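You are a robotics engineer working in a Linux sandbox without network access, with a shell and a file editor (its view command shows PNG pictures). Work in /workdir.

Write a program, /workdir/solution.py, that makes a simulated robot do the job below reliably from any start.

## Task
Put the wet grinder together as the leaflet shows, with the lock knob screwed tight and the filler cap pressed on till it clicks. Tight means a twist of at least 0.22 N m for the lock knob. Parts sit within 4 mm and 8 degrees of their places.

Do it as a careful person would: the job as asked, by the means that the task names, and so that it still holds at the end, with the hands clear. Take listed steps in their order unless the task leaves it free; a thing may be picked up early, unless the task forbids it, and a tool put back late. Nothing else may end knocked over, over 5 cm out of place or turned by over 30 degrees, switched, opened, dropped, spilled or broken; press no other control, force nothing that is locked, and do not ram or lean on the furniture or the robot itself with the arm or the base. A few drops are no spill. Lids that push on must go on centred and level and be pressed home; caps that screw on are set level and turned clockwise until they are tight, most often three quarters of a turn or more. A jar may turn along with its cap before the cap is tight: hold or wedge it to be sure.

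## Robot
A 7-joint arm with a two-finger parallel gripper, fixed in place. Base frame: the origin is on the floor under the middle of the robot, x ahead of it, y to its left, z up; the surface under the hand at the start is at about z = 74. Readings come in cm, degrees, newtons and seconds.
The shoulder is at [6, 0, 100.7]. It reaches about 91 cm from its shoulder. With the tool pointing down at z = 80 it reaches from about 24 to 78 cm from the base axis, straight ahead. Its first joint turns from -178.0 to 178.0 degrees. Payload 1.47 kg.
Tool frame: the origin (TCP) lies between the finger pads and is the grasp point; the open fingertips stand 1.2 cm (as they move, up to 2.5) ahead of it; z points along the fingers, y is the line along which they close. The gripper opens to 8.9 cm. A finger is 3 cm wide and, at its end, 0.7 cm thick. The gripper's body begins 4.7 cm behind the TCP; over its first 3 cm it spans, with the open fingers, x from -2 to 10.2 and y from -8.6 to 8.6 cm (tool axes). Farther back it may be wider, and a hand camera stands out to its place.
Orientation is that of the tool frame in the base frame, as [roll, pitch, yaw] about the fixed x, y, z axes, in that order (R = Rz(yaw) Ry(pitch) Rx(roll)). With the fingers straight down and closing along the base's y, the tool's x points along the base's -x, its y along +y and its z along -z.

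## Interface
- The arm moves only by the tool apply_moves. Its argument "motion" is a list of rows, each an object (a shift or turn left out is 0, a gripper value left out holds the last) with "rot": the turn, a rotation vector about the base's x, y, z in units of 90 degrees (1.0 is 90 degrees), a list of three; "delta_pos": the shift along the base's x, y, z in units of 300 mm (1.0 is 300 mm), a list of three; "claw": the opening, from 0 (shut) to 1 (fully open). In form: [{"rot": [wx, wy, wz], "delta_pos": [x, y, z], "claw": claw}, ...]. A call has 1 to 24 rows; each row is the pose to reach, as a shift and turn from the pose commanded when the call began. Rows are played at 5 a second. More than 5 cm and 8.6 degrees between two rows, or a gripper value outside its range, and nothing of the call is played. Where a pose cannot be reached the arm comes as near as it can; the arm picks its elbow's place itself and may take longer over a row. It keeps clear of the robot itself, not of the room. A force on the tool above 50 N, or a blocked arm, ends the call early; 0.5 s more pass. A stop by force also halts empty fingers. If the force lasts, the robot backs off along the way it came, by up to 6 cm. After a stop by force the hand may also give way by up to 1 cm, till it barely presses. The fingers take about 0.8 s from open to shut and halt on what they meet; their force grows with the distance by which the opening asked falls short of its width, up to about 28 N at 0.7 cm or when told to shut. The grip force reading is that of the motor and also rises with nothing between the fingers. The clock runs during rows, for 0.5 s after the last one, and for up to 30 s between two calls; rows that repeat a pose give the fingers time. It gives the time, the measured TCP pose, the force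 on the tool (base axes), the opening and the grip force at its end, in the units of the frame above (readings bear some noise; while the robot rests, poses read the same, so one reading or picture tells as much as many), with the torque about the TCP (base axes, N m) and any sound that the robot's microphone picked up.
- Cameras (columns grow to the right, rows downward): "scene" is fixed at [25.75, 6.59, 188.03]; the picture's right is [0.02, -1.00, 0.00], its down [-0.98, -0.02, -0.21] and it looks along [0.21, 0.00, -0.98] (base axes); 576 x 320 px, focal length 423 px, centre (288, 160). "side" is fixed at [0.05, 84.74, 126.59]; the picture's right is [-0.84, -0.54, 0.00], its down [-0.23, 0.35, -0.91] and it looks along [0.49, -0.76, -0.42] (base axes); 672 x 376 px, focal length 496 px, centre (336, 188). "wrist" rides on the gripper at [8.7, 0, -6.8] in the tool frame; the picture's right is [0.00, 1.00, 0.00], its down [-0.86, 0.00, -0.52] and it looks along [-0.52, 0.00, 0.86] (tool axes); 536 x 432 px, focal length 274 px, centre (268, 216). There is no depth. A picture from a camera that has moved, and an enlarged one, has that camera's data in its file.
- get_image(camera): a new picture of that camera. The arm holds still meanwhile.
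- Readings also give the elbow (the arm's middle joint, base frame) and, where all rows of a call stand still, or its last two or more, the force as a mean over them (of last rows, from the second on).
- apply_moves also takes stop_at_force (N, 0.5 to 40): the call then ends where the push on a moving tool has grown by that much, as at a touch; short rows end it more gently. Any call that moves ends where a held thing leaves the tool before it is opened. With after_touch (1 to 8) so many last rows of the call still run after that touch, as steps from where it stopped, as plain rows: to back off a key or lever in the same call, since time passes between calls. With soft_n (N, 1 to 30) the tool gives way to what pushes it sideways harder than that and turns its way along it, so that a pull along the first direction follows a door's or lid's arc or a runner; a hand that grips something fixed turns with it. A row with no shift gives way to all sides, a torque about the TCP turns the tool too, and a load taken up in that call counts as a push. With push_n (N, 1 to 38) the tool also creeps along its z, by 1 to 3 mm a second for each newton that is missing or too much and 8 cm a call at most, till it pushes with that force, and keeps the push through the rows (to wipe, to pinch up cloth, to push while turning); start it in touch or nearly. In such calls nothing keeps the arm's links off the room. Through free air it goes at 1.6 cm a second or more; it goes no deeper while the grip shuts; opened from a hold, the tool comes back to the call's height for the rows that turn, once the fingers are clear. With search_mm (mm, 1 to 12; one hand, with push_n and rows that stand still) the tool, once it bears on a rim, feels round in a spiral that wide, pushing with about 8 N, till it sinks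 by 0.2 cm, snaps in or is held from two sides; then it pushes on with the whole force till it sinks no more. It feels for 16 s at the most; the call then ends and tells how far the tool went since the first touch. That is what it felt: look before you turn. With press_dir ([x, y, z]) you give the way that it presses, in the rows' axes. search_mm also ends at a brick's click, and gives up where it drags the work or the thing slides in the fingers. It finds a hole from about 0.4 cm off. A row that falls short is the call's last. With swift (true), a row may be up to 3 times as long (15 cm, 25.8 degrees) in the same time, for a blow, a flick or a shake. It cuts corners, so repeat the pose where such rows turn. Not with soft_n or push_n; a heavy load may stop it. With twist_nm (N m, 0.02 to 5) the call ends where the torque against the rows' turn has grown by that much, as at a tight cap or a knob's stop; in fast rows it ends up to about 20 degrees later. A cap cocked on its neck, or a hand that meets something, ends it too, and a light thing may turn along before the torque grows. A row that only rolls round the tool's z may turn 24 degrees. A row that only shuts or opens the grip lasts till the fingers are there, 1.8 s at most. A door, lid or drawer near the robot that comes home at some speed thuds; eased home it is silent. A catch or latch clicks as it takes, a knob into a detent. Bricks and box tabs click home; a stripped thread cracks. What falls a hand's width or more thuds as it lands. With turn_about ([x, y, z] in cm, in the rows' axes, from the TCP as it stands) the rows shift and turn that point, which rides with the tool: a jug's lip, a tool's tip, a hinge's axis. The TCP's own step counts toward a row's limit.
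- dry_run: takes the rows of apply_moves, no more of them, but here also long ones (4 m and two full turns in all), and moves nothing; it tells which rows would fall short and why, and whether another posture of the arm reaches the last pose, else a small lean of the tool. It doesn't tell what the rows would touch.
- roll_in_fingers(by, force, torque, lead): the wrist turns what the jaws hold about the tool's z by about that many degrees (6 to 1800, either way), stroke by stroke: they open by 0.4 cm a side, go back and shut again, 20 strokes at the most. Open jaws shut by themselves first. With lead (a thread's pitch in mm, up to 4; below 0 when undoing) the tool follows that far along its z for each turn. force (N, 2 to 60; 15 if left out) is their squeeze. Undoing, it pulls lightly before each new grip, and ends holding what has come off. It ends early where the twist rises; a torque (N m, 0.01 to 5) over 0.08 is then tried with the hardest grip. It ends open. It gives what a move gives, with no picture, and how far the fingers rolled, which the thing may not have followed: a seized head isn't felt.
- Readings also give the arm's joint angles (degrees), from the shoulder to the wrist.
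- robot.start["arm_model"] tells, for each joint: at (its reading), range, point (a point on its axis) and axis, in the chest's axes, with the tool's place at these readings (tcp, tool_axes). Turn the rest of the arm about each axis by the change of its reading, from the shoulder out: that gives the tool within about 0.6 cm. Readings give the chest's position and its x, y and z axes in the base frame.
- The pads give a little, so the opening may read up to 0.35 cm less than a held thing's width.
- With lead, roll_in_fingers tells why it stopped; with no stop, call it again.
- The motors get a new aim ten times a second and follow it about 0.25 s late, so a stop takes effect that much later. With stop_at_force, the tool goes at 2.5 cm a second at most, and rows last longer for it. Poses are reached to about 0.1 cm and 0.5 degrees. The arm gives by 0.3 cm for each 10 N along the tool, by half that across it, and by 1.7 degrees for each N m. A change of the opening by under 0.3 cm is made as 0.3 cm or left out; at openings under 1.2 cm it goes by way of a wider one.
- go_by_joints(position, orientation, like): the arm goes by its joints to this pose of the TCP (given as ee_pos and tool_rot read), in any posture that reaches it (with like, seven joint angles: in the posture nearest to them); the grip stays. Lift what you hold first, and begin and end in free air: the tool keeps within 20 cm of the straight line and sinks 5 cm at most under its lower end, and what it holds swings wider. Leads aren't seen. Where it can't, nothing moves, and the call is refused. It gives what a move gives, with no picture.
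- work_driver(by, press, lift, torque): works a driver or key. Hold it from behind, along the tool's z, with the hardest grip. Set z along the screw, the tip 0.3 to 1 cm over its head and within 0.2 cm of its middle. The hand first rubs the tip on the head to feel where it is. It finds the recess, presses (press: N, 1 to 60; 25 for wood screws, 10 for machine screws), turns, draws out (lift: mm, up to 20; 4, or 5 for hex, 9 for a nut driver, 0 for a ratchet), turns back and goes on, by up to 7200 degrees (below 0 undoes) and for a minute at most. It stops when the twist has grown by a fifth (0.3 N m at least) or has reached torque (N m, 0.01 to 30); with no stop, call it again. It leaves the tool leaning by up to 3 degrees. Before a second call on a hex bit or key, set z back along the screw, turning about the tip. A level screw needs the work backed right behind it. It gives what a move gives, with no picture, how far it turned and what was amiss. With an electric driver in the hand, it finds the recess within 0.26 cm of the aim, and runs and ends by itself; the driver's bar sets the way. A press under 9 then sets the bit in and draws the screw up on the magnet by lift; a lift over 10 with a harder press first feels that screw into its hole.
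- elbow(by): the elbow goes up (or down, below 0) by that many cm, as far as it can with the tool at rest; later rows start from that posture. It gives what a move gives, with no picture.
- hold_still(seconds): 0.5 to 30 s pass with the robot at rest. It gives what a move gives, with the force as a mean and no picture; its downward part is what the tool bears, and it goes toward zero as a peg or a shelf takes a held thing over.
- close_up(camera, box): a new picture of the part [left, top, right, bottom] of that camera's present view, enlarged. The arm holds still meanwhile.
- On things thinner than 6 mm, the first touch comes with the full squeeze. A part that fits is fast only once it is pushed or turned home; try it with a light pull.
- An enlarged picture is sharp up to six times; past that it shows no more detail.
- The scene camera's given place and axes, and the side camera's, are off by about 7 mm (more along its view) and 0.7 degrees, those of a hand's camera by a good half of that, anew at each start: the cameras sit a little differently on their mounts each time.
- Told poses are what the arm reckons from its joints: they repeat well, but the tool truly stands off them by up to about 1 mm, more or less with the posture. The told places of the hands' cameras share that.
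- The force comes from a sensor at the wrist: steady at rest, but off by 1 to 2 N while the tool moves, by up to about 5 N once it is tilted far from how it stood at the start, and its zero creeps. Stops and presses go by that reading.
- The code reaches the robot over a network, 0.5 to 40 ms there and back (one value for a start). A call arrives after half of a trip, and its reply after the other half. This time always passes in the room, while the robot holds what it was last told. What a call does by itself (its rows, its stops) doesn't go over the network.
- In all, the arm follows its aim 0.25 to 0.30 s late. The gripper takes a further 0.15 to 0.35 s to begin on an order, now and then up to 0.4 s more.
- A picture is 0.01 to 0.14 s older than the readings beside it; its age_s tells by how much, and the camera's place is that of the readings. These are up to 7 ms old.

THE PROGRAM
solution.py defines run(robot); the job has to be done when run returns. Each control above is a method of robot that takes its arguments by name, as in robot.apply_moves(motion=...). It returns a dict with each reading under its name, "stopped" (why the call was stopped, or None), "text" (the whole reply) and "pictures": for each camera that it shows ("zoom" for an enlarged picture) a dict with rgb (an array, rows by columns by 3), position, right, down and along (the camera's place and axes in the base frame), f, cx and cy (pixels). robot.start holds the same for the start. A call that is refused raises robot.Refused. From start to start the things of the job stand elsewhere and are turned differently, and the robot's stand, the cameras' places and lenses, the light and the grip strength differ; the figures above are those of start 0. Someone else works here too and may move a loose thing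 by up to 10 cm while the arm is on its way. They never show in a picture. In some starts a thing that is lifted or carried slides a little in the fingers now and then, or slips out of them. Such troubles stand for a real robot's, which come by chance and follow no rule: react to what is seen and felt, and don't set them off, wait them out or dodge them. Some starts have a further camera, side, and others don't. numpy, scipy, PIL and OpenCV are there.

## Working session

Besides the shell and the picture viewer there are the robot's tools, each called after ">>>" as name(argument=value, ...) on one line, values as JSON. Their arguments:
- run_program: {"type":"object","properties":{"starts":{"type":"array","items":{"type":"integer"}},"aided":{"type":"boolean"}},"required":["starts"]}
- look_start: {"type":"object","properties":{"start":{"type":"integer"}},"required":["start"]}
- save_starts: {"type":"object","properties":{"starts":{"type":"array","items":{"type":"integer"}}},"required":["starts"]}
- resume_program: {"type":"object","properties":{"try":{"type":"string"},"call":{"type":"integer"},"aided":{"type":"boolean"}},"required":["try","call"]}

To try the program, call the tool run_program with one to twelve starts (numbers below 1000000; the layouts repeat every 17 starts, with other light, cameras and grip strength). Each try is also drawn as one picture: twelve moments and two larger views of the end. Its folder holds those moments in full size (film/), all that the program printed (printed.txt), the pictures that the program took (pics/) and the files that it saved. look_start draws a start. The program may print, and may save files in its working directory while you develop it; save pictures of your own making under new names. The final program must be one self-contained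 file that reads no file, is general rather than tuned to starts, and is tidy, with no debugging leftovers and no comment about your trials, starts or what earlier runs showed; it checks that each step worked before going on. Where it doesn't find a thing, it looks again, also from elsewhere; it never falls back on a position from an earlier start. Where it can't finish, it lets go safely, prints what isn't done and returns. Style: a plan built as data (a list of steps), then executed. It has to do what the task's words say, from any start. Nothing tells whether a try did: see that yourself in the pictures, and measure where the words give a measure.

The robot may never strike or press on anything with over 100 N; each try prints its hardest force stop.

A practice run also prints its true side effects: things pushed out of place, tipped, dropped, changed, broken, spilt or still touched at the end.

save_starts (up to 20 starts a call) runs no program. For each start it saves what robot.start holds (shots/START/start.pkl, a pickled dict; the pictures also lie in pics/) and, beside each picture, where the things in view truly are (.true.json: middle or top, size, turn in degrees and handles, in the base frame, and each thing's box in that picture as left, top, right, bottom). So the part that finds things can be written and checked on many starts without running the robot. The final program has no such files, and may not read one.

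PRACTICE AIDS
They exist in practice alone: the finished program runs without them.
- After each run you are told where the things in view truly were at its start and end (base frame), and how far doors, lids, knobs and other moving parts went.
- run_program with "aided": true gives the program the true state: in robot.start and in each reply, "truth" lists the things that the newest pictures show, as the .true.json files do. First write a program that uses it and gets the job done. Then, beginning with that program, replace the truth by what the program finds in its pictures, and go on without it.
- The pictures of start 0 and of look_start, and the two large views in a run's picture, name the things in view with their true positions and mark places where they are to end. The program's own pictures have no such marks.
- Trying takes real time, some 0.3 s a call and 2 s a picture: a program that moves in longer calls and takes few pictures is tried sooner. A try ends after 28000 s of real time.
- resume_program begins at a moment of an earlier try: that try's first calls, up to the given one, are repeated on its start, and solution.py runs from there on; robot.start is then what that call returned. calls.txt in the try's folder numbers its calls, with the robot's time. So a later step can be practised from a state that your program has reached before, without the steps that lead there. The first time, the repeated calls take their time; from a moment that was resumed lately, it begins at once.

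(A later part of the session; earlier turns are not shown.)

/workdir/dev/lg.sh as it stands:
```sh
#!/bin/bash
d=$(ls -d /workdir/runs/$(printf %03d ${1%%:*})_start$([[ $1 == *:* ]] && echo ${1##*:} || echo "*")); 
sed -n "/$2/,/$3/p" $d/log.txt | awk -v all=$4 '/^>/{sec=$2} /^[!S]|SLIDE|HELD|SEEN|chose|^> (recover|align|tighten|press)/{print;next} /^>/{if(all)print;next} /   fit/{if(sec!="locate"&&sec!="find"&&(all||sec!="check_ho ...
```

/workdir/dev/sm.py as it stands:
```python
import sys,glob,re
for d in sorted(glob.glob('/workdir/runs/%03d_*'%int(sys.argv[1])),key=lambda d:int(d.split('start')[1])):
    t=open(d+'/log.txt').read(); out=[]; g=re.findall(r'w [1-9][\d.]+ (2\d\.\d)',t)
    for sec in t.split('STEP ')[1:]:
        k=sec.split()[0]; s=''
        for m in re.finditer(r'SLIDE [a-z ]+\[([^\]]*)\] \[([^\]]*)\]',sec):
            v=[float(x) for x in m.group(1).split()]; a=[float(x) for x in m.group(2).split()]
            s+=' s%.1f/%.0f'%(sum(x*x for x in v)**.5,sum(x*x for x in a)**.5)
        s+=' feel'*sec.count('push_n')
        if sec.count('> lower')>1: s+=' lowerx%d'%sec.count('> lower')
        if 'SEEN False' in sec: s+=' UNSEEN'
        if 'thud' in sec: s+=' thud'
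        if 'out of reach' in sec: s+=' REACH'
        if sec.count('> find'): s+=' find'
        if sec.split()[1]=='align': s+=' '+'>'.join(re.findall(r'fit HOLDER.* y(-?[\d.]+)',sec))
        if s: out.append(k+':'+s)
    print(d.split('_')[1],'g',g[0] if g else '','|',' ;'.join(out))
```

>>> run_program(starts=[21,28,31,34,35,37,40,41,42,46,47,53])

```text
start 21: the program ran to its end; ended at 880 s after 517 calls; force stops 0; side effects: none; picture: runs/049_start21/film.png
truly, at the start (base frame, cm): wet grinder middle [39.0, 39.6, 85.6], turned -48.0 degrees; drive ring middle [62.1, 34.4, 75.0], turned -44.0 degrees; grinder drum middle [16.6, 53.5, 79.4], turned -46.0 degrees; nylon washer middle [70.4, 26.4, 75.4], turned -44.0 degrees; roller holder middle [56.9, 26.9, 77.3], turned -44.0 degrees; roller stone middle [45.7, 16.9, 78.2], turned -44.0 degrees; batter wiper middle [50.8, 21.6, 77.7], turned -134.0 degrees; roller stone middle [52.4, 10.4, 78.2], turned -44.0 degrees; batter wiper middle [56.6, 16.1, 77.7], turned -134.0 degrees; pressure plate middle [63.9, 20.8, 75.2], turned -44.0 degrees; steel spring middle [66.3, 29.6, 75.3], turned -44.0 degrees; drum lid middle [35.9, 72.4, 77.9], turned -49.0 degrees; lock knob middle [67.7, 39.4, 75.5], turned -44.0 degrees; filler cap middle [74.3, 32.6, 75.1], turned -44.0 degrees; teal tray middle [59.8, 24.1, 76.7], turned -44.0 degrees
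truly, at the end (base frame, cm): wet grinder middle [39.0, 39.6, 85.6], turned -48.0 degrees; grinder drum middle [35.3, 36.4, 88.1], turned -71.0 degrees; roller holder middle [35.3, 36.4, 89.4], turned -51.0 degrees; roller stone middle [38.6, 32.6, 88.3], turned -48.0 degrees; batter wiper middle [39.9, 40.2, 88.1], turned -51.0 degrees; roller stone middle [31.9, 40.2, 88.3], turned 132.0 degrees; batter wiper middle [30.6, 32.6, 88.1], turned 129.0 degrees; pressure plate middle [35.3, 36.4, 93.2], turned -19.0 degrees; drum lid middle [35.4, 36.4, 96.6], turned -61.0 degrees; filler cap middle [35.4, 36.4, 100.2], turned -14.0 degrees

start 28: the program ran to its end; ended at 851 s after 499 calls; force stops 0; side effects: none; picture: runs/049_start28/film.png
truly, at the start (base frame, cm): wet grinder middle [48.4, -29.8, 85.6], turned -134.0 degrees; drive ring middle [37.8, -51.6, 75.0], turned -136.0 degrees; grinder drum middle [58.0, -5.0, 79.4], turned -135.0 degrees; nylon washer middle [29.5, -59.6, 75.4], turned -136.0 degrees; roller holder middle [30.5, -46.2, 77.3], turned -136.0 degrees; roller stone middle [20.9, -34.6, 78.2], turned -136.0 degrees; batter wiper middle [25.5, -39.9, 77.7], turned 134.0 degrees; roller stone middle [14.2, -41.1, 78.2], turned -136.0 degrees; batter wiper middle [19.7, -45.5, 77.7], turned 134.0 degrees; pressure plate middle [24.2, -52.9, 75.2], turned -136.0 degrees; steel spring middle [32.9, -55.7, 75.3], turned -136.0 degrees; drum lid middle [78.9, -21.3, 77.9], turned -125.0 degrees; lock knob middle [42.6, -57.4, 75.5], turned -136.0 degrees; filler cap middle [35.6, -63.8, 75.1], turned -136.0 degrees; teal tray middle [27.6, -49.0, 76.7], turned -136.0 degrees
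truly, at the end (base frame, cm): wet grinder middle [48.4, -29.8, 85.6], turned -134.0 degrees; drive ring middle [44.9, -26.4, 82.1], turned -9.0 degrees; grinder drum middle [45.0, -26.3, 88.1], turned -162.0 degrees; nylon washer middle [45.0, -26.3, 91.3], turned -108.0 degrees; roller holder middle [45.0, -26.3, 89.4], turned -135.0 degrees; roller stone middle [41.4, -30.0, 88.3], turned -134.0 degrees; batter wiper middle [49.2, -30.5, 88.1], turned -135.0 degrees; roller stone middle [48.5, -22.6, 88.3], turned 46.0 degrees; batter wiper middle [40.8, -22.0, 88.1], turned 45.0 degrees; pressure plate middle [44.9, -26.3, 93.2], turned -101.0 degrees; drum lid middle [45.0, -26.4, 96.6], turned -140.0 degrees; lock knob middle [44.9, -26.3, 97.0], turned -157.0 degrees; filler cap middle [45.0, -26.4, 100.1], turned -43.0 degrees
place drive ring: it is not where it was

start 31: the program ran to its end; ended at 950 s after 542 calls; force stops 0; side effects: none; picture: runs/049_start31/film.png
truly, at the start (base frame, cm): wet grinder middle [29.4, 45.5, 85.6], turned -43.0 degrees; drive ring middle [51.2, 37.9, 75.0], turned -44.0 degrees; grinder drum middle [6.1, 57.0, 79.4], turned -41.0 degrees; nylon washer middle [59.5, 30.0, 75.4], turned -44.0 degrees; roller holder middle [46.1, 30.4, 77.3], turned -44.0 degrees; roller stone middle [34.9, 20.3, 78.2], turned -44.0 degrees; batter wiper middle [40.0, 25.2, 77.7], turned -134.0 degrees; roller stone middle [41.6, 13.9, 78.2], turned -44.0 degrees; batter wiper middle [45.7, 19.6, 77.7], turned -134.0 degrees; pressure plate middle [53.0, 24.4, 75.2], turned -44.0 degrees; steel spring middle [55.4, 33.2, 75.3], turned -44.0 degrees; drum lid middle [21.4, 78.1, 77.9], turned -45.0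 degrees; lock knob middle [56.7, 43.0, 75.5], turned -44.0 degrees; filler cap middle [63.4, 36.2, 75.1], turned -44.0 degrees; teal tray middle [48.9, 27.6, 76.7], turned -44.0 degrees
truly, at the end (base frame, cm): wet grinder middle [29.4, 45.5, 85.6], turned -43.0 degrees; grinder drum middle [26.0, 41.9, 88.1], turned -76.0 degrees; roller holder middle [26.0, 41.9, 89.4], turned -44.0 degrees; roller stone middle [29.8, 38.4, 88.3], turned -42.0 degrees; batter wiper middle [30.1, 46.2, 88.1], turned -44.0 degrees; roller stone middle [22.3, 45.4, 88.3], turned 138.0 degrees; batter wiper middle [21.9, 37.5, 88.1], turned 136.0 degrees; pressure plate middle [26.0, 41.9, 93.2], turned -6.0 degrees; steel spring middle [26.0, 41.9, 94.9], turned -16.0 degrees; drum lid middle [25.9, 41.8, 96.6], turned -59.0 degrees; filler cap middle [25.9, 41.9, 100.2], turned -9.0 degrees
place second wiper: the arm fell short of its aim or touched something

start 34: the program ran to its end; ended at 838 s after 493 calls; force stops 0; side effects: none; picture: runs/049_start34/film.png
truly, at the start (base frame, cm): wet grinder middle [49.3, 10.5, 85.6], turned -87.0 degrees; drive ring middle [60.3, -9.5, 75.0], turned -91.0 degrees; grinder drum middle [39.8, 37.6, 79.4], turned -88.0 degrees; nylon washer middle [60.2, -21.0, 75.4], turned -91.0 degrees; roller holder middle [51.3, -10.9, 77.3], turned -91.0 degrees; roller stone middle [36.3, -9.6, 78.2], turned -91.0 degrees; batter wiper middle [43.3, -10.0, 77.7], turned 179.0 degrees; roller stone middle [36.2, -18.9, 78.2], turned -91.0 degrees; batter wiper middle [43.2, -18.0, 77.7], turned 179.0 degrees; pressure plate middle [51.7, -20.1, 75.2], turned -91.0 degrees; steel spring middle [59.8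, -15.8, 75.3], turned -91.0 degrees; drum lid middle [63.5, 37.2, 77.9], turned -94.0 degrees; lock knob middle [67.8, -10.1, 75.5], turned -91.0 degrees; filler cap middle [67.4, -19.6, 75.1], turned -91.0 degrees
truly, at the end (base frame, cm): wet grinder middle [49.3, 10.5, 85.6], turned -87.0 degrees; grinder drum middle [44.4, 10.2, 88.1], turned -130.0 degrees; roller holder middle [44.3, 10.3, 89.4], turned -90.0 degrees; roller stone middle [44.5, 5.1, 88.3], turned -87.0 degrees; batter wiper middle [50.3, 10.3, 88.1], turned -90.0 degrees; roller stone middle [44.1, 15.4, 88.3], turned 94.0 degrees; batter wiper middle [38.4, 10.2, 88.1], turned 90.0 degrees; pressure plate middle [44.3, 10.3, 93.2], turned -55.0 degrees; steel spring middle [44.3, 10.3, 94.9], turned -57.0 degrees; drum lid middle [44.4, 10.3, 96.6], turned -109.0 degrees; lock knob middle [44.3, 10.3, 97.0], turned -122.0 degrees; filler cap middle [44.4, 10.3, 100.1], turned -40.0 degrees

start 35: the program ran to its end; ended at 864 s after 492 calls; force stops 0; side effects: none; picture: runs/049_start35/film.png
truly, at the start (base frame, cm): wet grinder middle [45.0, 17.9, 85.6], turned -85.0 degrees; drive ring middle [55.1, -4.4, 75.0], turned -88.0 degrees; grinder drum middle [34.5, 42.5, 79.4], turned -90.0 degrees; nylon washer middle [55.5, -15.9, 75.4], turned -88.0 degrees; roller holder middle [46.2, -6.2, 77.3], turned -88.0 degrees; roller stone middle [31.1, -5.5, 78.2], turned -88.0 degrees; batter wiper middle [38.1, -5.7, 77.7], turned -178.0 degrees; roller stone middle [31.4, -14.8, 78.2], turned -88.0 degrees; batter wiper middle [38.4, -13.7, 77.7], turned -178.0 degrees; pressure plate middle [47.0, -15.4, 75.2], turned -88.0 degrees; steel spring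 middle [54.8, -10.7, 75.3], turned -88.0 degrees; drum lid middle [59.9, 45.4, 77.9], turned -85.0 degrees; lock knob middle [62.6, -4.6, 75.5], turned -88.0 degrees; filler cap middle [62.6, -14.1, 75.1], turned -88.0 degrees
truly, at the end (base frame, cm): wet grinder middle [45.0, 17.9, 85.6], turned -85.0 degrees; grinder drum middle [40.1, 17.5, 88.1], turned -116.0 degrees; roller holder middle [40.1, 17.5, 89.4], turned -88.0 degrees; roller stone middle [40.4, 12.3, 88.3], turned -85.0 degrees; batter wiper middle [46.1, 17.7, 88.1], turned -88.0 degrees; roller stone middle [39.7, 22.6, 88.3], turned 95.0 degrees; batter wiper middle [34.1, 17.3, 88.1], turned 92.0 degrees; pressure plate middle [40.1, 17.5, 93.2], turned -44.0 degrees; steel spring middle [40.1, 17.6, 94.9], turned -49.0 degrees; drum lid middle [40.1, 17.6, 96.6], turned -99.0 degrees; lock knob middle [40.1, 17.5, 97.0], turned -114.0 degrees; filler cap middle [40.1, 17.6, 100.1], turned 84.0 degrees

start 37: the program ran to its end; ended at 845 s after 498 calls; force stops 0; side effects: none; picture: runs/049_start37/film.png
truly, at the start (base frame, cm): wet grinder middle [25.7, 48.7, 85.6], turned -46.0 degrees; drive ring middle [47.4, 42.4, 75.0], turned -45.0 degrees; grinder drum middle [2.5, 61.4, 79.4], turned -41.0 degrees; nylon washer middle [55.5, 34.3, 75.4], turned -45.0 degrees; roller holder middle [42.1, 35.0, 77.3], turned -45.0 degrees; roller stone middle [30.7, 25.2, 78.2], turned -45.0 degrees; batter wiper middle [35.9, 29.9, 77.7], turned -135.0 degrees; roller stone middle [37.2, 18.6, 78.2], turned -45.0 degrees; batter wiper middle [41.5, 24.2, 77.7], turned -135.0 degrees; pressure plate middle [48.9, 28.8, 75.2], turned -45.0 degrees; steel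 spring middle [51.5, 37.6, 75.3], turned -45.0 degrees; drum lid middle [18.7, 80.3, 77.9], turned -42.0 degrees; lock knob middle [53.0, 47.4, 75.5], turned -45.0 degrees; filler cap middle [59.5, 40.4, 75.1], turned -45.0 degrees; teal tray middle [44.9, 32.2, 76.7], turned -45.0 degrees
truly, at the end (base frame, cm): wet grinder middle [25.7, 48.7, 85.6], turned -46.0 degrees; drive ring middle [22.1, 45.3, 82.1], turned 59.0 degrees; grinder drum middle [22.1, 45.2, 88.1], turned -76.0 degrees; nylon washer middle [22.1, 45.3, 91.3], turned 46.0 degrees; roller holder middle [22.2, 45.3, 89.4], turned -48.0 degrees; roller stone middle [25.7, 41.6, 88.3], turned -46.0 degrees; batter wiper middle [26.6, 49.3, 88.1], turned -48.0 degrees; roller stone middle [18.7, 48.9, 88.3], turned 134.0 degrees; batter wiper middle [17.7, 41.2, 88.1], turned 132.0 degrees; pressure plate middle [22.0, 45.3, 93.2], turned -15.0 degrees; steel spring middle [22.1, 45.3, 94.9], turned -21.0 degrees; drum lid middle [22.1, 45.4, 96.6], turned -57.0 degrees; lock knob middle [22.1, 45.3, 97.0], turned -128.0 degrees; filler cap middle [22.1, 45.4, 100.2], turned -13.0 degrees

start 40: the program ran to its end; ended at 1074 s after 535 calls; force stops 0; side effects: none; picture: runs/049_start40/film.png
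truly, at the start (base frame, cm): wet grinder middle [37.0, 33.5, 85.6], turned -40.0 degrees; drive ring middle [62.4, 27.0, 75.0], turned -45.0 degrees; grinder drum middle [13.5, 49.5, 79.4], turned -49.0 degrees; nylon washer middle [70.6, 19.0, 75.4], turned -45.0 degrees; roller holder middle [57.2, 19.6, 77.3], turned -45.0 degrees; roller stone middle [45.9, 9.7, 78.2], turned -45.0 degrees; batter wiper middle [51.0, 14.4, 77.7], turned -135.0 degrees; roller stone middle [52.5, 3.1, 78.2], turned -45.0 degrees; batter wiper middle [56.7, 8.8, 77.7], turned -135.0 degrees; pressure plate middle [64.1, 13.5, 75.2], turned -45.0 degrees; steel spring middle [66.6, 22.3, 75.3], turned -45.0 degrees; drum lid middle [32.6, 69.3, 77.9], turned -43.0 degrees; lock knob middle [68.0, 32.0, 75.5], turned -45.0 degrees; filler cap middle [74.6, 25.1, 75.1], turned -45.0 degrees; teal tray middle [60.0, 16.8, 76.7], turned -45.0 degrees
truly, at the end (base frame, cm): wet grinder middle [37.0, 33.5, 85.6], turned -40.0 degrees; drive ring middle [33.8, 29.7, 82.1], turned -15.0 degrees; grinder drum middle [33.8, 29.6, 88.1], turned -103.0 degrees; roller holder middle [33.8, 29.7, 89.4], turned -40.0 degrees; roller stone middle [48.0, 7.9, 77.5], turned 135.0 degrees; batter wiper middle [51.0, 14.4, 77.7], turned -135.0 degrees; roller stone middle [29.9, 33.0, 88.3], turned 143.0 degrees; batter wiper middle [56.7, 8.8, 77.7], turned -135.0 degrees; pressure plate middle [64.1, 13.5, 75.2], turned -45.0 degrees; steel spring middle [66.6, 22.3, 75.3], turned -45.0 degrees; drum lid middle [32.6, 69.3, 77.9], turned -43.0 degrees; lock knob middle [68.0, 32.0, 75.5], turned -45.0 degrees; filler cap middle [74.6, 25.1, 75.1], turned -45.0 degrees
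place first stone: it does not go on
place first stone: it is not where it was
place second stone: it is not where it was
place second stone: not found: second stone
place second stone: not found: second stone
place second stone: not found: second stone
place second stone: not found: second stone
Giving up: could not place the second stone.  Not done: place second stone, place first wiper, place second wiper, place pressure plate, place spring, place lock knob, tighten lock knob, place lid, place filler cap, press filler cap

start 41: the program ran to its end; ended at 848 s after 504 calls; force stops 0; side effects: none; picture: runs/049_start41/film.png
truly, at the start (base frame, cm): wet grinder middle [52.1, 11.5, 85.6], turned -87.0 degrees; drive ring middle [64.0, -9.8, 75.0], turned -91.0 degrees; grinder drum middle [45.3, 40.7, 79.4], turned -89.0 degrees; nylon washer middle [63.7, -21.3, 75.4], turned -91.0 degrees; roller holder middle [54.9, -11.1, 77.3], turned -91.0 degrees; roller stone middle [40.0, -9.7, 78.2], turned -91.0 degrees; batter wiper middle [47.0, -10.2, 77.7], turned 179.0 degrees; roller stone middle [39.8, -19.0, 78.2], turned -91.0 degrees; batter wiper middle [46.8, -18.2, 77.7], turned 179.0 degrees; pressure plate middle [55.3, -20.3, 75.2], turned -91.0 degrees; steel spring middle [63.3, -16.1, 75.3], turned -91.0 degrees; drum lid middle [70.3, 41.2, 77.9], turned -76.0 degrees; lock knob middle [71.5, -10.5, 75.5], turned -91.0 degrees; filler cap middle [71.0, -20.0, 75.1], turned -91.0 degrees
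truly, at the end (base frame, cm): wet grinder middle [52.1, 11.5, 85.6], turned -87.0 degrees; grinder drum middle [47.2, 11.2, 88.1], turned -130.0 degrees; roller holder middle [47.1, 11.2, 89.4], turned -90.0 degrees; roller stone middle [47.3, 6.2, 88.3], turned -87.0 degrees; batter wiper middle [53.1, 11.3, 88.1], turned -90.0 degrees; roller stone middle [47.0, 16.5, 88.3], turned 93.0 degrees; batter wiper middle [41.1, 11.2, 88.1], turned 90.0 degrees; pressure plate middle [47.1, 11.3, 93.2], turned -55.0 degrees; steel spring middle [47.2, 11.1, 94.9], turned -57.0 degrees; drum lid middle [47.2, 11.3, 96.6], turned -91.0 degrees; lock knob middle [47.1, 11.2, 97.0], turned -114.0 degrees; filler cap middle [47.2, 11.3, 100.1], turned -114.0 degrees
place pressure plate: it slipped out of the fingers

start 42: the program ran to its end; ended at 860 s after 505 calls; force stops 0; side effects: none; picture: runs/049_start42/film.png
truly, at the start (base frame, cm): wet grinder middle [32.6, 41.1, 85.6], turned -41.0 degrees; drive ring middle [56.0, 35.6, 75.0], turned -48.0 degrees; grinder drum middle [9.0, 54.2, 79.4], turned -38.0 degrees; nylon washer middle [63.6, 27.0, 75.4], turned -48.0 degrees; roller holder middle [50.3, 28.5, 77.3], turned -48.0 degrees; roller stone middle [38.3, 19.3, 78.2], turned -48.0 degrees; batter wiper middle [43.8, 23.7, 77.7], turned -138.0 degrees; roller stone middle [44.5, 12.4, 78.2], turned -48.0 degrees; batter wiper middle [49.1, 17.7, 77.7], turned -138.0 degrees; pressure plate middle [56.8, 21.9, 75.2], turned -48.0 degrees; steel spring middle [59.8, 30.5, 75.3], turned -48.0 degrees; drum lid middle [25.0, 75.0, 77.9], turned -51.0 degrees; lock knob middle [61.9, 40.2, 75.5], turned -48.0 degrees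; filler cap middle [68.0, 32.9, 75.1], turned -48.0 degrees; teal tray middle [52.9, 25.5, 76.7], turned -48.0 degrees
truly, at the end (base frame, cm): wet grinder middle [32.6, 41.1, 85.6], turned -41.0 degrees; drive ring middle [29.4, 37.4, 82.1], turned 77.0 degrees; grinder drum middle [29.4, 37.4, 88.1], turned -48.0 degrees; roller holder middle [29.4, 37.4, 89.4], turned -43.0 degrees; roller stone middle [25.5, 40.9, 88.3], turned 140.0 degrees; batter wiper middle [33.5, 41.8, 88.1], turned -43.0 degrees; roller stone middle [33.2, 34.1, 88.3], turned -40.0 degrees; batter wiper middle [25.3, 33.0, 88.1], turned 137.0 degrees; pressure plate middle [29.3, 37.4, 93.2], turned -11.0 degrees; drum lid middle [29.4, 37.5, 96.6], turned -69.0 degrees; lock knob middle [29.4, 37.4, 97.0], turned -67.0 degrees; filler cap middle [29.4, 37.5, 100.1], turned 6.0 degrees

start 46: the program ran to its end; ended at 847 s after 491 calls; force stops 0; side effects: none; picture: runs/049_start46/film.png
truly, at the start (base frame, cm): wet grinder middle [51.2, 10.8, 85.6], turned -86.0 degrees; drive ring middle [59.9, -9.1, 75.0], turned -88.0 degrees; grinder drum middle [40.2, 39.6, 79.4], turned -87.0 degrees; nylon washer middle [60.2, -20.6, 75.4], turned -88.0 degrees; roller holder middle [50.9, -10.9, 77.3], turned -88.0 degrees; roller stone middle [35.9, -10.2, 78.2], turned -88.0 degrees; batter wiper middle [42.9, -10.3, 77.7], turned -178.0 degrees; roller stone middle [36.1, -19.5, 78.2], turned -88.0 degrees; batter wiper middle [43.1, -18.3, 77.7], turned -178.0 degrees; pressure plate middle [51.7, -20.1, 75.2], turned -88.0 degrees; steel spring middle [59.5, -15.4, 75.3], turned -88.0 degrees; drum lid middle [64.4, 40.3, 77.9], turned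 -87.0 degrees; lock knob middle [67.4, -9.4, 75.5], turned -88.0 degrees; filler cap middle [67.3, -18.9, 75.1], turned -88.0 degrees; teal tray middle [51.0, -14.9, 76.7], turned -88.0 degrees
truly, at the end (base frame, cm): wet grinder middle [51.2, 10.8, 85.6], turned -86.0 degrees; grinder drum middle [46.3, 10.4, 88.1], turned -129.0 degrees; nylon washer middle [46.3, 10.4, 91.3], turned -57.0 degrees; roller holder middle [46.3, 10.5, 89.4], turned -88.0 degrees; roller stone middle [46.6, 5.4, 88.3], turned -86.0 degrees; batter wiper middle [52.3, 10.7, 88.1], turned -88.0 degrees; roller stone middle [46.0, 15.5, 88.3], turned 95.0 degrees; batter wiper middle [40.3, 10.3, 88.1], turned 92.0 degrees; pressure plate middle [46.4, 10.5, 93.2], turned -55.0 degrees; steel spring middle [46.3, 10.5, 94.9], turned -56.0 degrees; drum lid middle [46.4, 10.5, 96.6], turned -109.0 degrees; lock knob middle [46.3, 10.5, 97.0], turned 127.0 degrees; filler cap middle [46.4, 10.5, 100.1], turned 93.0 degrees

start 47: the program ran to its end; ended at 897 s after 522 calls; force stops 0; side effects: none; picture: runs/049_start47/film.png
truly, at the start (base frame, cm): wet grinder middle [60.4, 2.2, 85.6], turned -87.0 degrees; drive ring middle [68.5, -19.1, 75.0], turned -92.0 degrees; grinder drum middle [49.9, 28.8, 79.4], turned -83.0 degrees; nylon washer middle [68.0, -30.6, 75.4], turned -92.0 degrees; roller holder middle [59.5, -20.3, 77.3], turned -92.0 degrees; roller stone middle [44.5, -18.5, 78.2], turned -92.0 degrees; batter wiper middle [51.5, -19.2, 77.7], turned 178.0 degrees; roller stone middle [44.1, -27.8, 78.2], turned -92.0 degrees; batter wiper middle [51.2, -27.2, 77.7], turned 178.0 degrees; pressure plate middle [59.6, -29.5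, 75.2], turned -92.0 degrees; steel spring middle [67.8, -25.4, 75.3], turned -92.0 degrees; drum lid middle [74.6, 28.1, 77.9], turned -92.0 degrees; lock knob middle [76.0, -19.9, 75.5], turned -92.0 degrees; filler cap middle [75.3, -29.4, 75.1], turned -92.0 degrees; teal tray middle [59.3, -24.3, 76.7], turned -92.0 degrees
truly, at the end (base frame, cm): wet grinder middle [60.4, 2.2, 85.6], turned -87.0 degrees; drive ring middle [55.5, 2.0, 82.1], turned 156.0 degrees; grinder drum middle [55.5, 2.0, 88.1], turned -103.0 degrees; roller holder middle [55.5, 2.0, 89.4], turned -88.0 degrees; roller stone middle [55.2, 7.1, 88.3], turned 93.0 degrees; batter wiper middle [61.5, 2.2, 88.1], turned -88.0 degrees; roller stone middle [55.8, -3.1, 88.3], turned -87.0 degrees; batter wiper middle [49.5, 1.8, 88.1], turned 92.0 degrees; pressure plate middle [55.5, 2.0, 93.2], turned -67.0 degrees; drum lid middle [55.5, 2.0, 96.6], turned -114.0 degrees; lock knob middle [55.4, 2.0, 97.0], turned -174.0 degrees; filler cap middle [55.5, 2.0, 100.1], turned -1.0 degrees

start 53: the program ran to its end; ended at 898 s after 523 calls; force stops 0; side effects: none; picture: runs/049_start53/film.png
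truly, at the start (base frame, cm): wet grinder middle [36.6, -33.9, 85.6], turned -137.0 degrees; drive ring middle [31.8, -58.0, 75.0], turned -135.0 degrees; grinder drum middle [50.9, -12.0, 79.4], turned -135.0 degrees; nylon washer middle [23.7, -66.1, 75.4], turned -135.0 degrees; roller holder middle [24.4, -52.7, 77.3], turned -135.0 degrees; roller stone middle [14.6, -41.3, 78.2], turned -135.0 degrees; batter wiper middle [19.3, -46.5, 77.7], turned 135.0 degrees; roller stone middle [8.0, -47.9, 78.2], turned -135.0 degrees; batter wiper middle [13.6, -52.1, 77.7], turned 135.0 degrees; pressure plate middle [18.2, -59.5, 75.2], turned -135.0 degrees; steel spring middle [27.0, -62.1, 75.3], turned -135.0 degrees; drum lid middle [71.0, -28.5, 77.9], turned -138.0 degrees; lock knob middle [36.8, -63.6, 75.5], turned -135.0 degrees; filler cap middle [29.8, -70.1, 75.1], turned -135.0 degrees; teal tray middle [21.6, -55.5, 76.7], turned -135.0 degrees
truly, at the end (base frame, cm): wet grinder middle [36.6, -33.9, 85.6], turned -137.0 degrees; drive ring middle [33.3, -30.3, 82.1], turned -93.0 degrees; grinder drum middle [33.3, -30.2, 88.1], turned -156.0 degrees; nylon washer middle [33.3, -30.3, 91.3], turned -51.0 degrees; roller holder middle [33.2, -30.3, 89.4], turned -138.0 degrees; roller stone middle [36.9, -26.8, 88.3], turned 44.0 degrees; batter wiper middle [37.2, -34.8, 88.1], turned -138.0 degrees; roller stone middle [29.5, -33.8, 88.3], turned -136.0 degrees; batter wiper middle [29.3, -25.8, 88.1], turned 42.0 degrees; steel spring middle [33.2, -30.3, 94.9], turned -115.0 degrees; drum lid middle [33.3, -30.3, 96.6], turned -161.0 degrees; lock knob middle [33.2, -30.3, 97.0], turned 135.0 degrees; filler cap middle [33.3, -30.3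, 100.1], turned -80.0 degrees
```

```bash
cd /workdir/dev; cp -r src src_049; python sm.py 49; ./lg.sh 49:40 "STEP 5" "STEP 6" | cut -c1-180 | head -70
```

```text
start21 g 27.8 | 0: lowerx2 ;4: -137.5
start28 g 27.7 | 4: 136.1
start31 g 27.7 | 1: s0.5/1 ;4: -131.8 ;8: s0.3/10 feel feel lowerx2
start34 g 23.6 | 1: s0.2/1 ;4: -176.1 ;10: s0.2/0
start35 g 27.5 | 4: -174.8
start37 g 24.4 | 1: s0.2/1 s0.8/1 ;4: -134.5 ;7: s0.1/1
start40 g 28.2 | 0: lowerx2 ;1: s0.4/1 s0.7/2 feel ;4: -134.1>-128.9 ;5: s0.1/6 s0.1/16 s0.3/3 s0.1/2 s0.1/1 feel feel feel feel feel feel feel lowerx4 find ;6: find
start41 g 27.5 | 4: -176.9 ;5: s0.2/2 ;6: s0.1/1
start42 g 22.6 | 1: s1.0/1 ;4: -130.2
start46 g 27.0 | 1: s0.2/1 feel ;4: -175.4 ;6: s0.2/1
start47 g 27.7 | 0: lowerx2 ;1: s0.5/2 s0.1/0 feel ;4: -176.3
start53 g 27.9 | 0: lowerx2 ;1: s0.4/1 ;4: 134.5
STEP 5 place first stone robot
 chose 3.65 0.0 Grip(depth=0.8,pitch=0,offset=-0.8,heading=0,roll=6) -90.0
 fit STONE [54] [46.26 9.18 78.17] y-44.6 t0.0 d [-0.05 -0. 0.02] q0.80
 fit STONE [53,54] [46.25 9.19 78.18] y-44.6 t0.0 d [ 0.01 -0. 0.04] q0.67
 373.0 2 [45.63,9.7,79.04] [173.9,-0.1,135.4] F [-0.2,0.3,0.2] M [-0.04,-0.02,0.01] w 7.56 27.8
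 fit STONE [55] [46.25 9.22 78.21] y-44.6 t0.1 d [-0.01 0.02 0.03] q0.85
 HELD first stone pick [-0.81 0. 0.86] seen-held (([ 0.02, 0.01,-0.03]),([-0. , 0.01, 0.04]))
 fit HOLDER [56] [33.86 29.7 92.4 ] y-128.9 t0.0 d [-0.02 0. 0. ] q0.91
 SLIDE first stone [-0. 0. 0.13] [-0.03 5.93 -0.68]
 401.7 24 {sf: 4.0} [30.01,32.8,91.85] [179.8,5.7,-39.5] F [-0.3,-0.1,-4.1] M [-0.08,-0.09,0.0] w 7.56 27.9 stopped in row 23: FORCE
 402.9 16 {sf: 4.0} [30.01,32.78,91.84] [179.8,5.7,-39.5] F [-0.7,-0.1,-3.9] M [-0.08,-0.14,-0.01] w 7.56 27.8 stopped in row 3: FORCE
 409.3 2 {'push_n': 10,} [30.2,32.94,91.15] [179.5,5.9,-39.5] F [-0.6,0.4,-2.6] M [-0.13,-0.11,0.01] w 7.56 28.3 the tool went since the first touch: [0.1,0.11,-0.67] stopped in ro
 410.3 12 {sf: 4.0} [30.23,32.97,91.17] [179.6,5.9,-39.5] F [-0.5,-0.1,-4.3] M [-0.06,-0.08,0.0] w 7.56 27.6 stopped in row 3: FORCE
 421.8 2 {'push_n': 10,} [29.58,32.9,90.55] [179.6,5.7,-40.8] F [1.0,2.1,-3.9] M [-0.03,-0.09,0.12] w 7.56 27.9 the tool went since the first touch: [-0.67,-0.15,-0.58] stopped in 
 422.8 9 {sf: 4.0} [29.6,32.91,90.56] [179.7,5.7,-40.8] F [1.2,1.6,-4.8] M [-0.05,-0.09,0.1] w 7.56 27.4 stopped in row 3: FORCE
 SLIDE first stone [ 0. -0. -0.12] [ 0.13 16.07 0.48]
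 438.2 24 {sf: 4.0} [30.1,32.74,93.7] [179.8,21.8,-39.3] F [-1.7,1.2,-5.2] M [-0.1,-0.17,0.0] w 7.56 27.7 stopped in row 11: FORCE
 439.2 24 {sf: 4.0} [30.1,32.73,93.66] [179.9,21.5,-39.3] F [-3.1,0.7,-3.0] M [-0.14,-0.29,-0.05] w 7.56 27.8 stopped in row 2: FORCE
 445.0 2 {'push_n': 10,} [29.52,32.95,90.67] [-179.8,16.2,-38.8] F [0.5,0.8,-2.5] M [-0.1,-0.12,0.02] w 7.56 27.6 the tool went since the first touch: [-0.62,0.2,-2.95] stopped in 
 446.1 12 {sf: 4.0} [29.54,32.97,90.63] [-179.7,16.1,-38.7] F [0.4,0.7,-4.3] M [-0.16,-0.23,0.07] w 7.56 27.7 stopped in row 3: FORCE
 463.4 2 {'push_n': 10,} [29.68,33.0,90.26] [-179.7,13.6,-39.3] F [0.0,-2.7,4.0] M [-0.07,-0.05,-0.04] w 7.56 27.8 the tool went since the first touch: [0.1,-0.02,-0.29]
 464.4 9 {sf: 4.0} [29.67,32.98,90.26] [-179.7,13.7,-39.2] F [0.2,-0.1,-0.3] M [-0.01,-0.03,0.01] w 7.56 28.2 stopped in row 3: FORCE
 479.1 24 {sf: 4.0} [30.18,32.64,94.16] [180.0,21.6,-38.9] F [-0.2,0.1,-4.2] M [-0.07,-0.08,0.02] w 7.56 27.7 stopped in row 9: FORCE
 480.2 24 {sf: 4.0} [30.21,32.58,94.15] [180.0,21.6,-38.9] F [-0.7,0.4,-4.4] M [-0.06,-0.13,0.01] w 7.56 27.7 stopped in row 3: FORCE
 SLIDE first stone [-0.1 0. -0.24] [ 0.02 -2.76 0.03]
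 483.2 2 {'push_n': 10,} [29.86,32.94,93.43] [-179.9,22.1,-39.3] F [-0.6,-1.0,-2.0] M [-0.06,-0.09,-0.02] w 7.56 28.0 the tool went since the first touch: [-0.31,0.27,-0.59] stoppe
 484.2 24 {sf: 4.0} [29.87,32.94,93.42] [-179.8,22.1,-39.3] F [-0.2,-0.9,-2.2] M [-0.02,-0.07,-0.04] w 7.56 28.2 stopped in row 3: FORCE
 490.9 2 {'push_n': 10,} [29.92,32.65,93.38] [-179.7,22.3,-38.6] F [-2.4,1.9,-0.8] M [-0.1,-0.09,0.02] w 7.56 28.3 the tool went since the first touch: [0.04,-0.3,0.0] stopped in r
 492.0 24 {sf: 4.0} [29.92,32.66,93.36] [-179.7,22.4,-38.6] F [-2.4,1.9,-1.3] M [-0.05,-0.08,0.01] w 7.56 27.9 stopped in row 3: FORCE
 SLIDE first stone [-0.06 -0. -0.13] [-0.06 -2.3 -0.2 ]
! transfer it does not go on lk 0.28
> recover
 511.6 11 {sf: 4} [45.55,9.93,79.42] [173.7,16.8,133.3] F [-0.9,-0.2,-2.9] M [0.06,0.06,0.01] w 7.56 27.7 stopped in row 8: FORCE
 chose 3.0 0.0 Grip(depth=0.8,pitch=0,offset=-0.8,heading=0,roll=6) -90.0
 fit STONE [85] [41.62 -8.21 77.91] y-135.1 t0.0 d [0.06 0.03 0. ] q0.27
 fit STONE [84,85] [41.3 -8.63 77.67] y-135.0 t0.0 d [-0.03 0.03 -0.24] q0.23
! pick it is not where it was lk 0.41
! transfer it is not where it was lk 0.41
> recover
 chose 3.74 0.0 Grip(depth=0.8,pitch=0,offset=-0.8,heading=0,roll=6) -90.0
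 fit STONE [88] [52.97 2.62 78.15] y-44.4 t0.0 d [-0.04 0.01 -0.01] q0.65
 fit STONE [87,88] [52.96 2.62 78.15] y-44.5 t0.0 d [ 0.01 0.01 -0.01] q0.64
 615.3 2 [52.29,3.14,79.06] [174.0,-0.3,135.2] F [-0.4,0.0,0.4] M [0.0,-0.02,0.03] w 7.56 27.8
 fit STONE [89] [52.97 2.61 78.18] y-44.9 t0.3 d [ 0.01 -0.01 0.03] q0.48
 HELD first stone pick [-0.85 0. 0.91] seen-held (([-0.01, 0.01,-0.03]),([-0. ,-0.37, 0.06]))
 fit HOLDER [90] [33.79 29.61 92.4 ] y-127.6 t0.0 d [-0.01 -0.02 0. ] q0.91
 SLIDE first stone [-0. 0. 0.15] [ 0.01 -1.2 -0.4 ]
 644.5 24 {sf: 4.0} [29.87,32.68,91.62] [-179.8,-1.5,-38.2] F [-0.4,0.1,-4.3] M [-0.05,-0.06,0.0] w 7.56 28.3 stopped in row 24: FORCE
 645.6 14 {sf: 4.0} [29.87,32.66,91.63] [-179.8,-1.5,-38.2] F [-0.4,-0.1,-4.2] M [-0.02,-0.06,0.0] w 7.56 27.2 stopped in row 3: FORCE
 651.8 2 {'push_n': 10,} [30.1,32.6,89.48] [180.0,-0.8,-36.8] F [-0.8,0.1,-3.6] M [0.02,-0.02,0.02] w 7.56 27.9 the tool went since the first touch: [0.21,-0.13,-2.08] stopped in r
 fit STONE [94] [29.35 33.3 88.27] y142.4 t6.0 d [-0.01 0. -0.02] q0.65
 SEEN True lk 0.33
STEP 6 place second stone robot
```

```bash
cd /workdir/dev; ./lg.sh 49:31 "STEP 8" "recover" 1 | tail -9 | cut -c1-230
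```

```text
 549.6 5 [23.59,39.07,98.96] [-179.8,9.9,48.6] F [3.3,3.3,7.4] M [-0.08,0.16,0.01] w 1.48 28.2 
> check_hold
 fit WIPER [79] [23.88 39.38 98.14] y-132.1 t2.2 d [ 0.04 -0.01 -0.04] q0.64
 fit WIPER [79] [23.84 39.39 98.18] y-131.5 t1.1 d [-0. -0. 0.] q0.50
 fit WIPER [79] [23.84 39.39 98.18] y-131.5 t1.1 d [ 0. -0. 0.04] q0.50
 551.0 4 [23.58,39.08,97.66] [180.0,9.3,48.4] F [8.3,8.3,9.8] M [0.01,0.06,0.04] w 1.48 28.3 
 552.2 3 [23.32,38.81,98.44] [179.8,10.1,48.5] F [0.2,-0.4,-0.1] M [0.05,0.02,0.01] w 1.48 27.5 
! transfer the arm fell short of its aim or touched something lk 0.34
> recover
```

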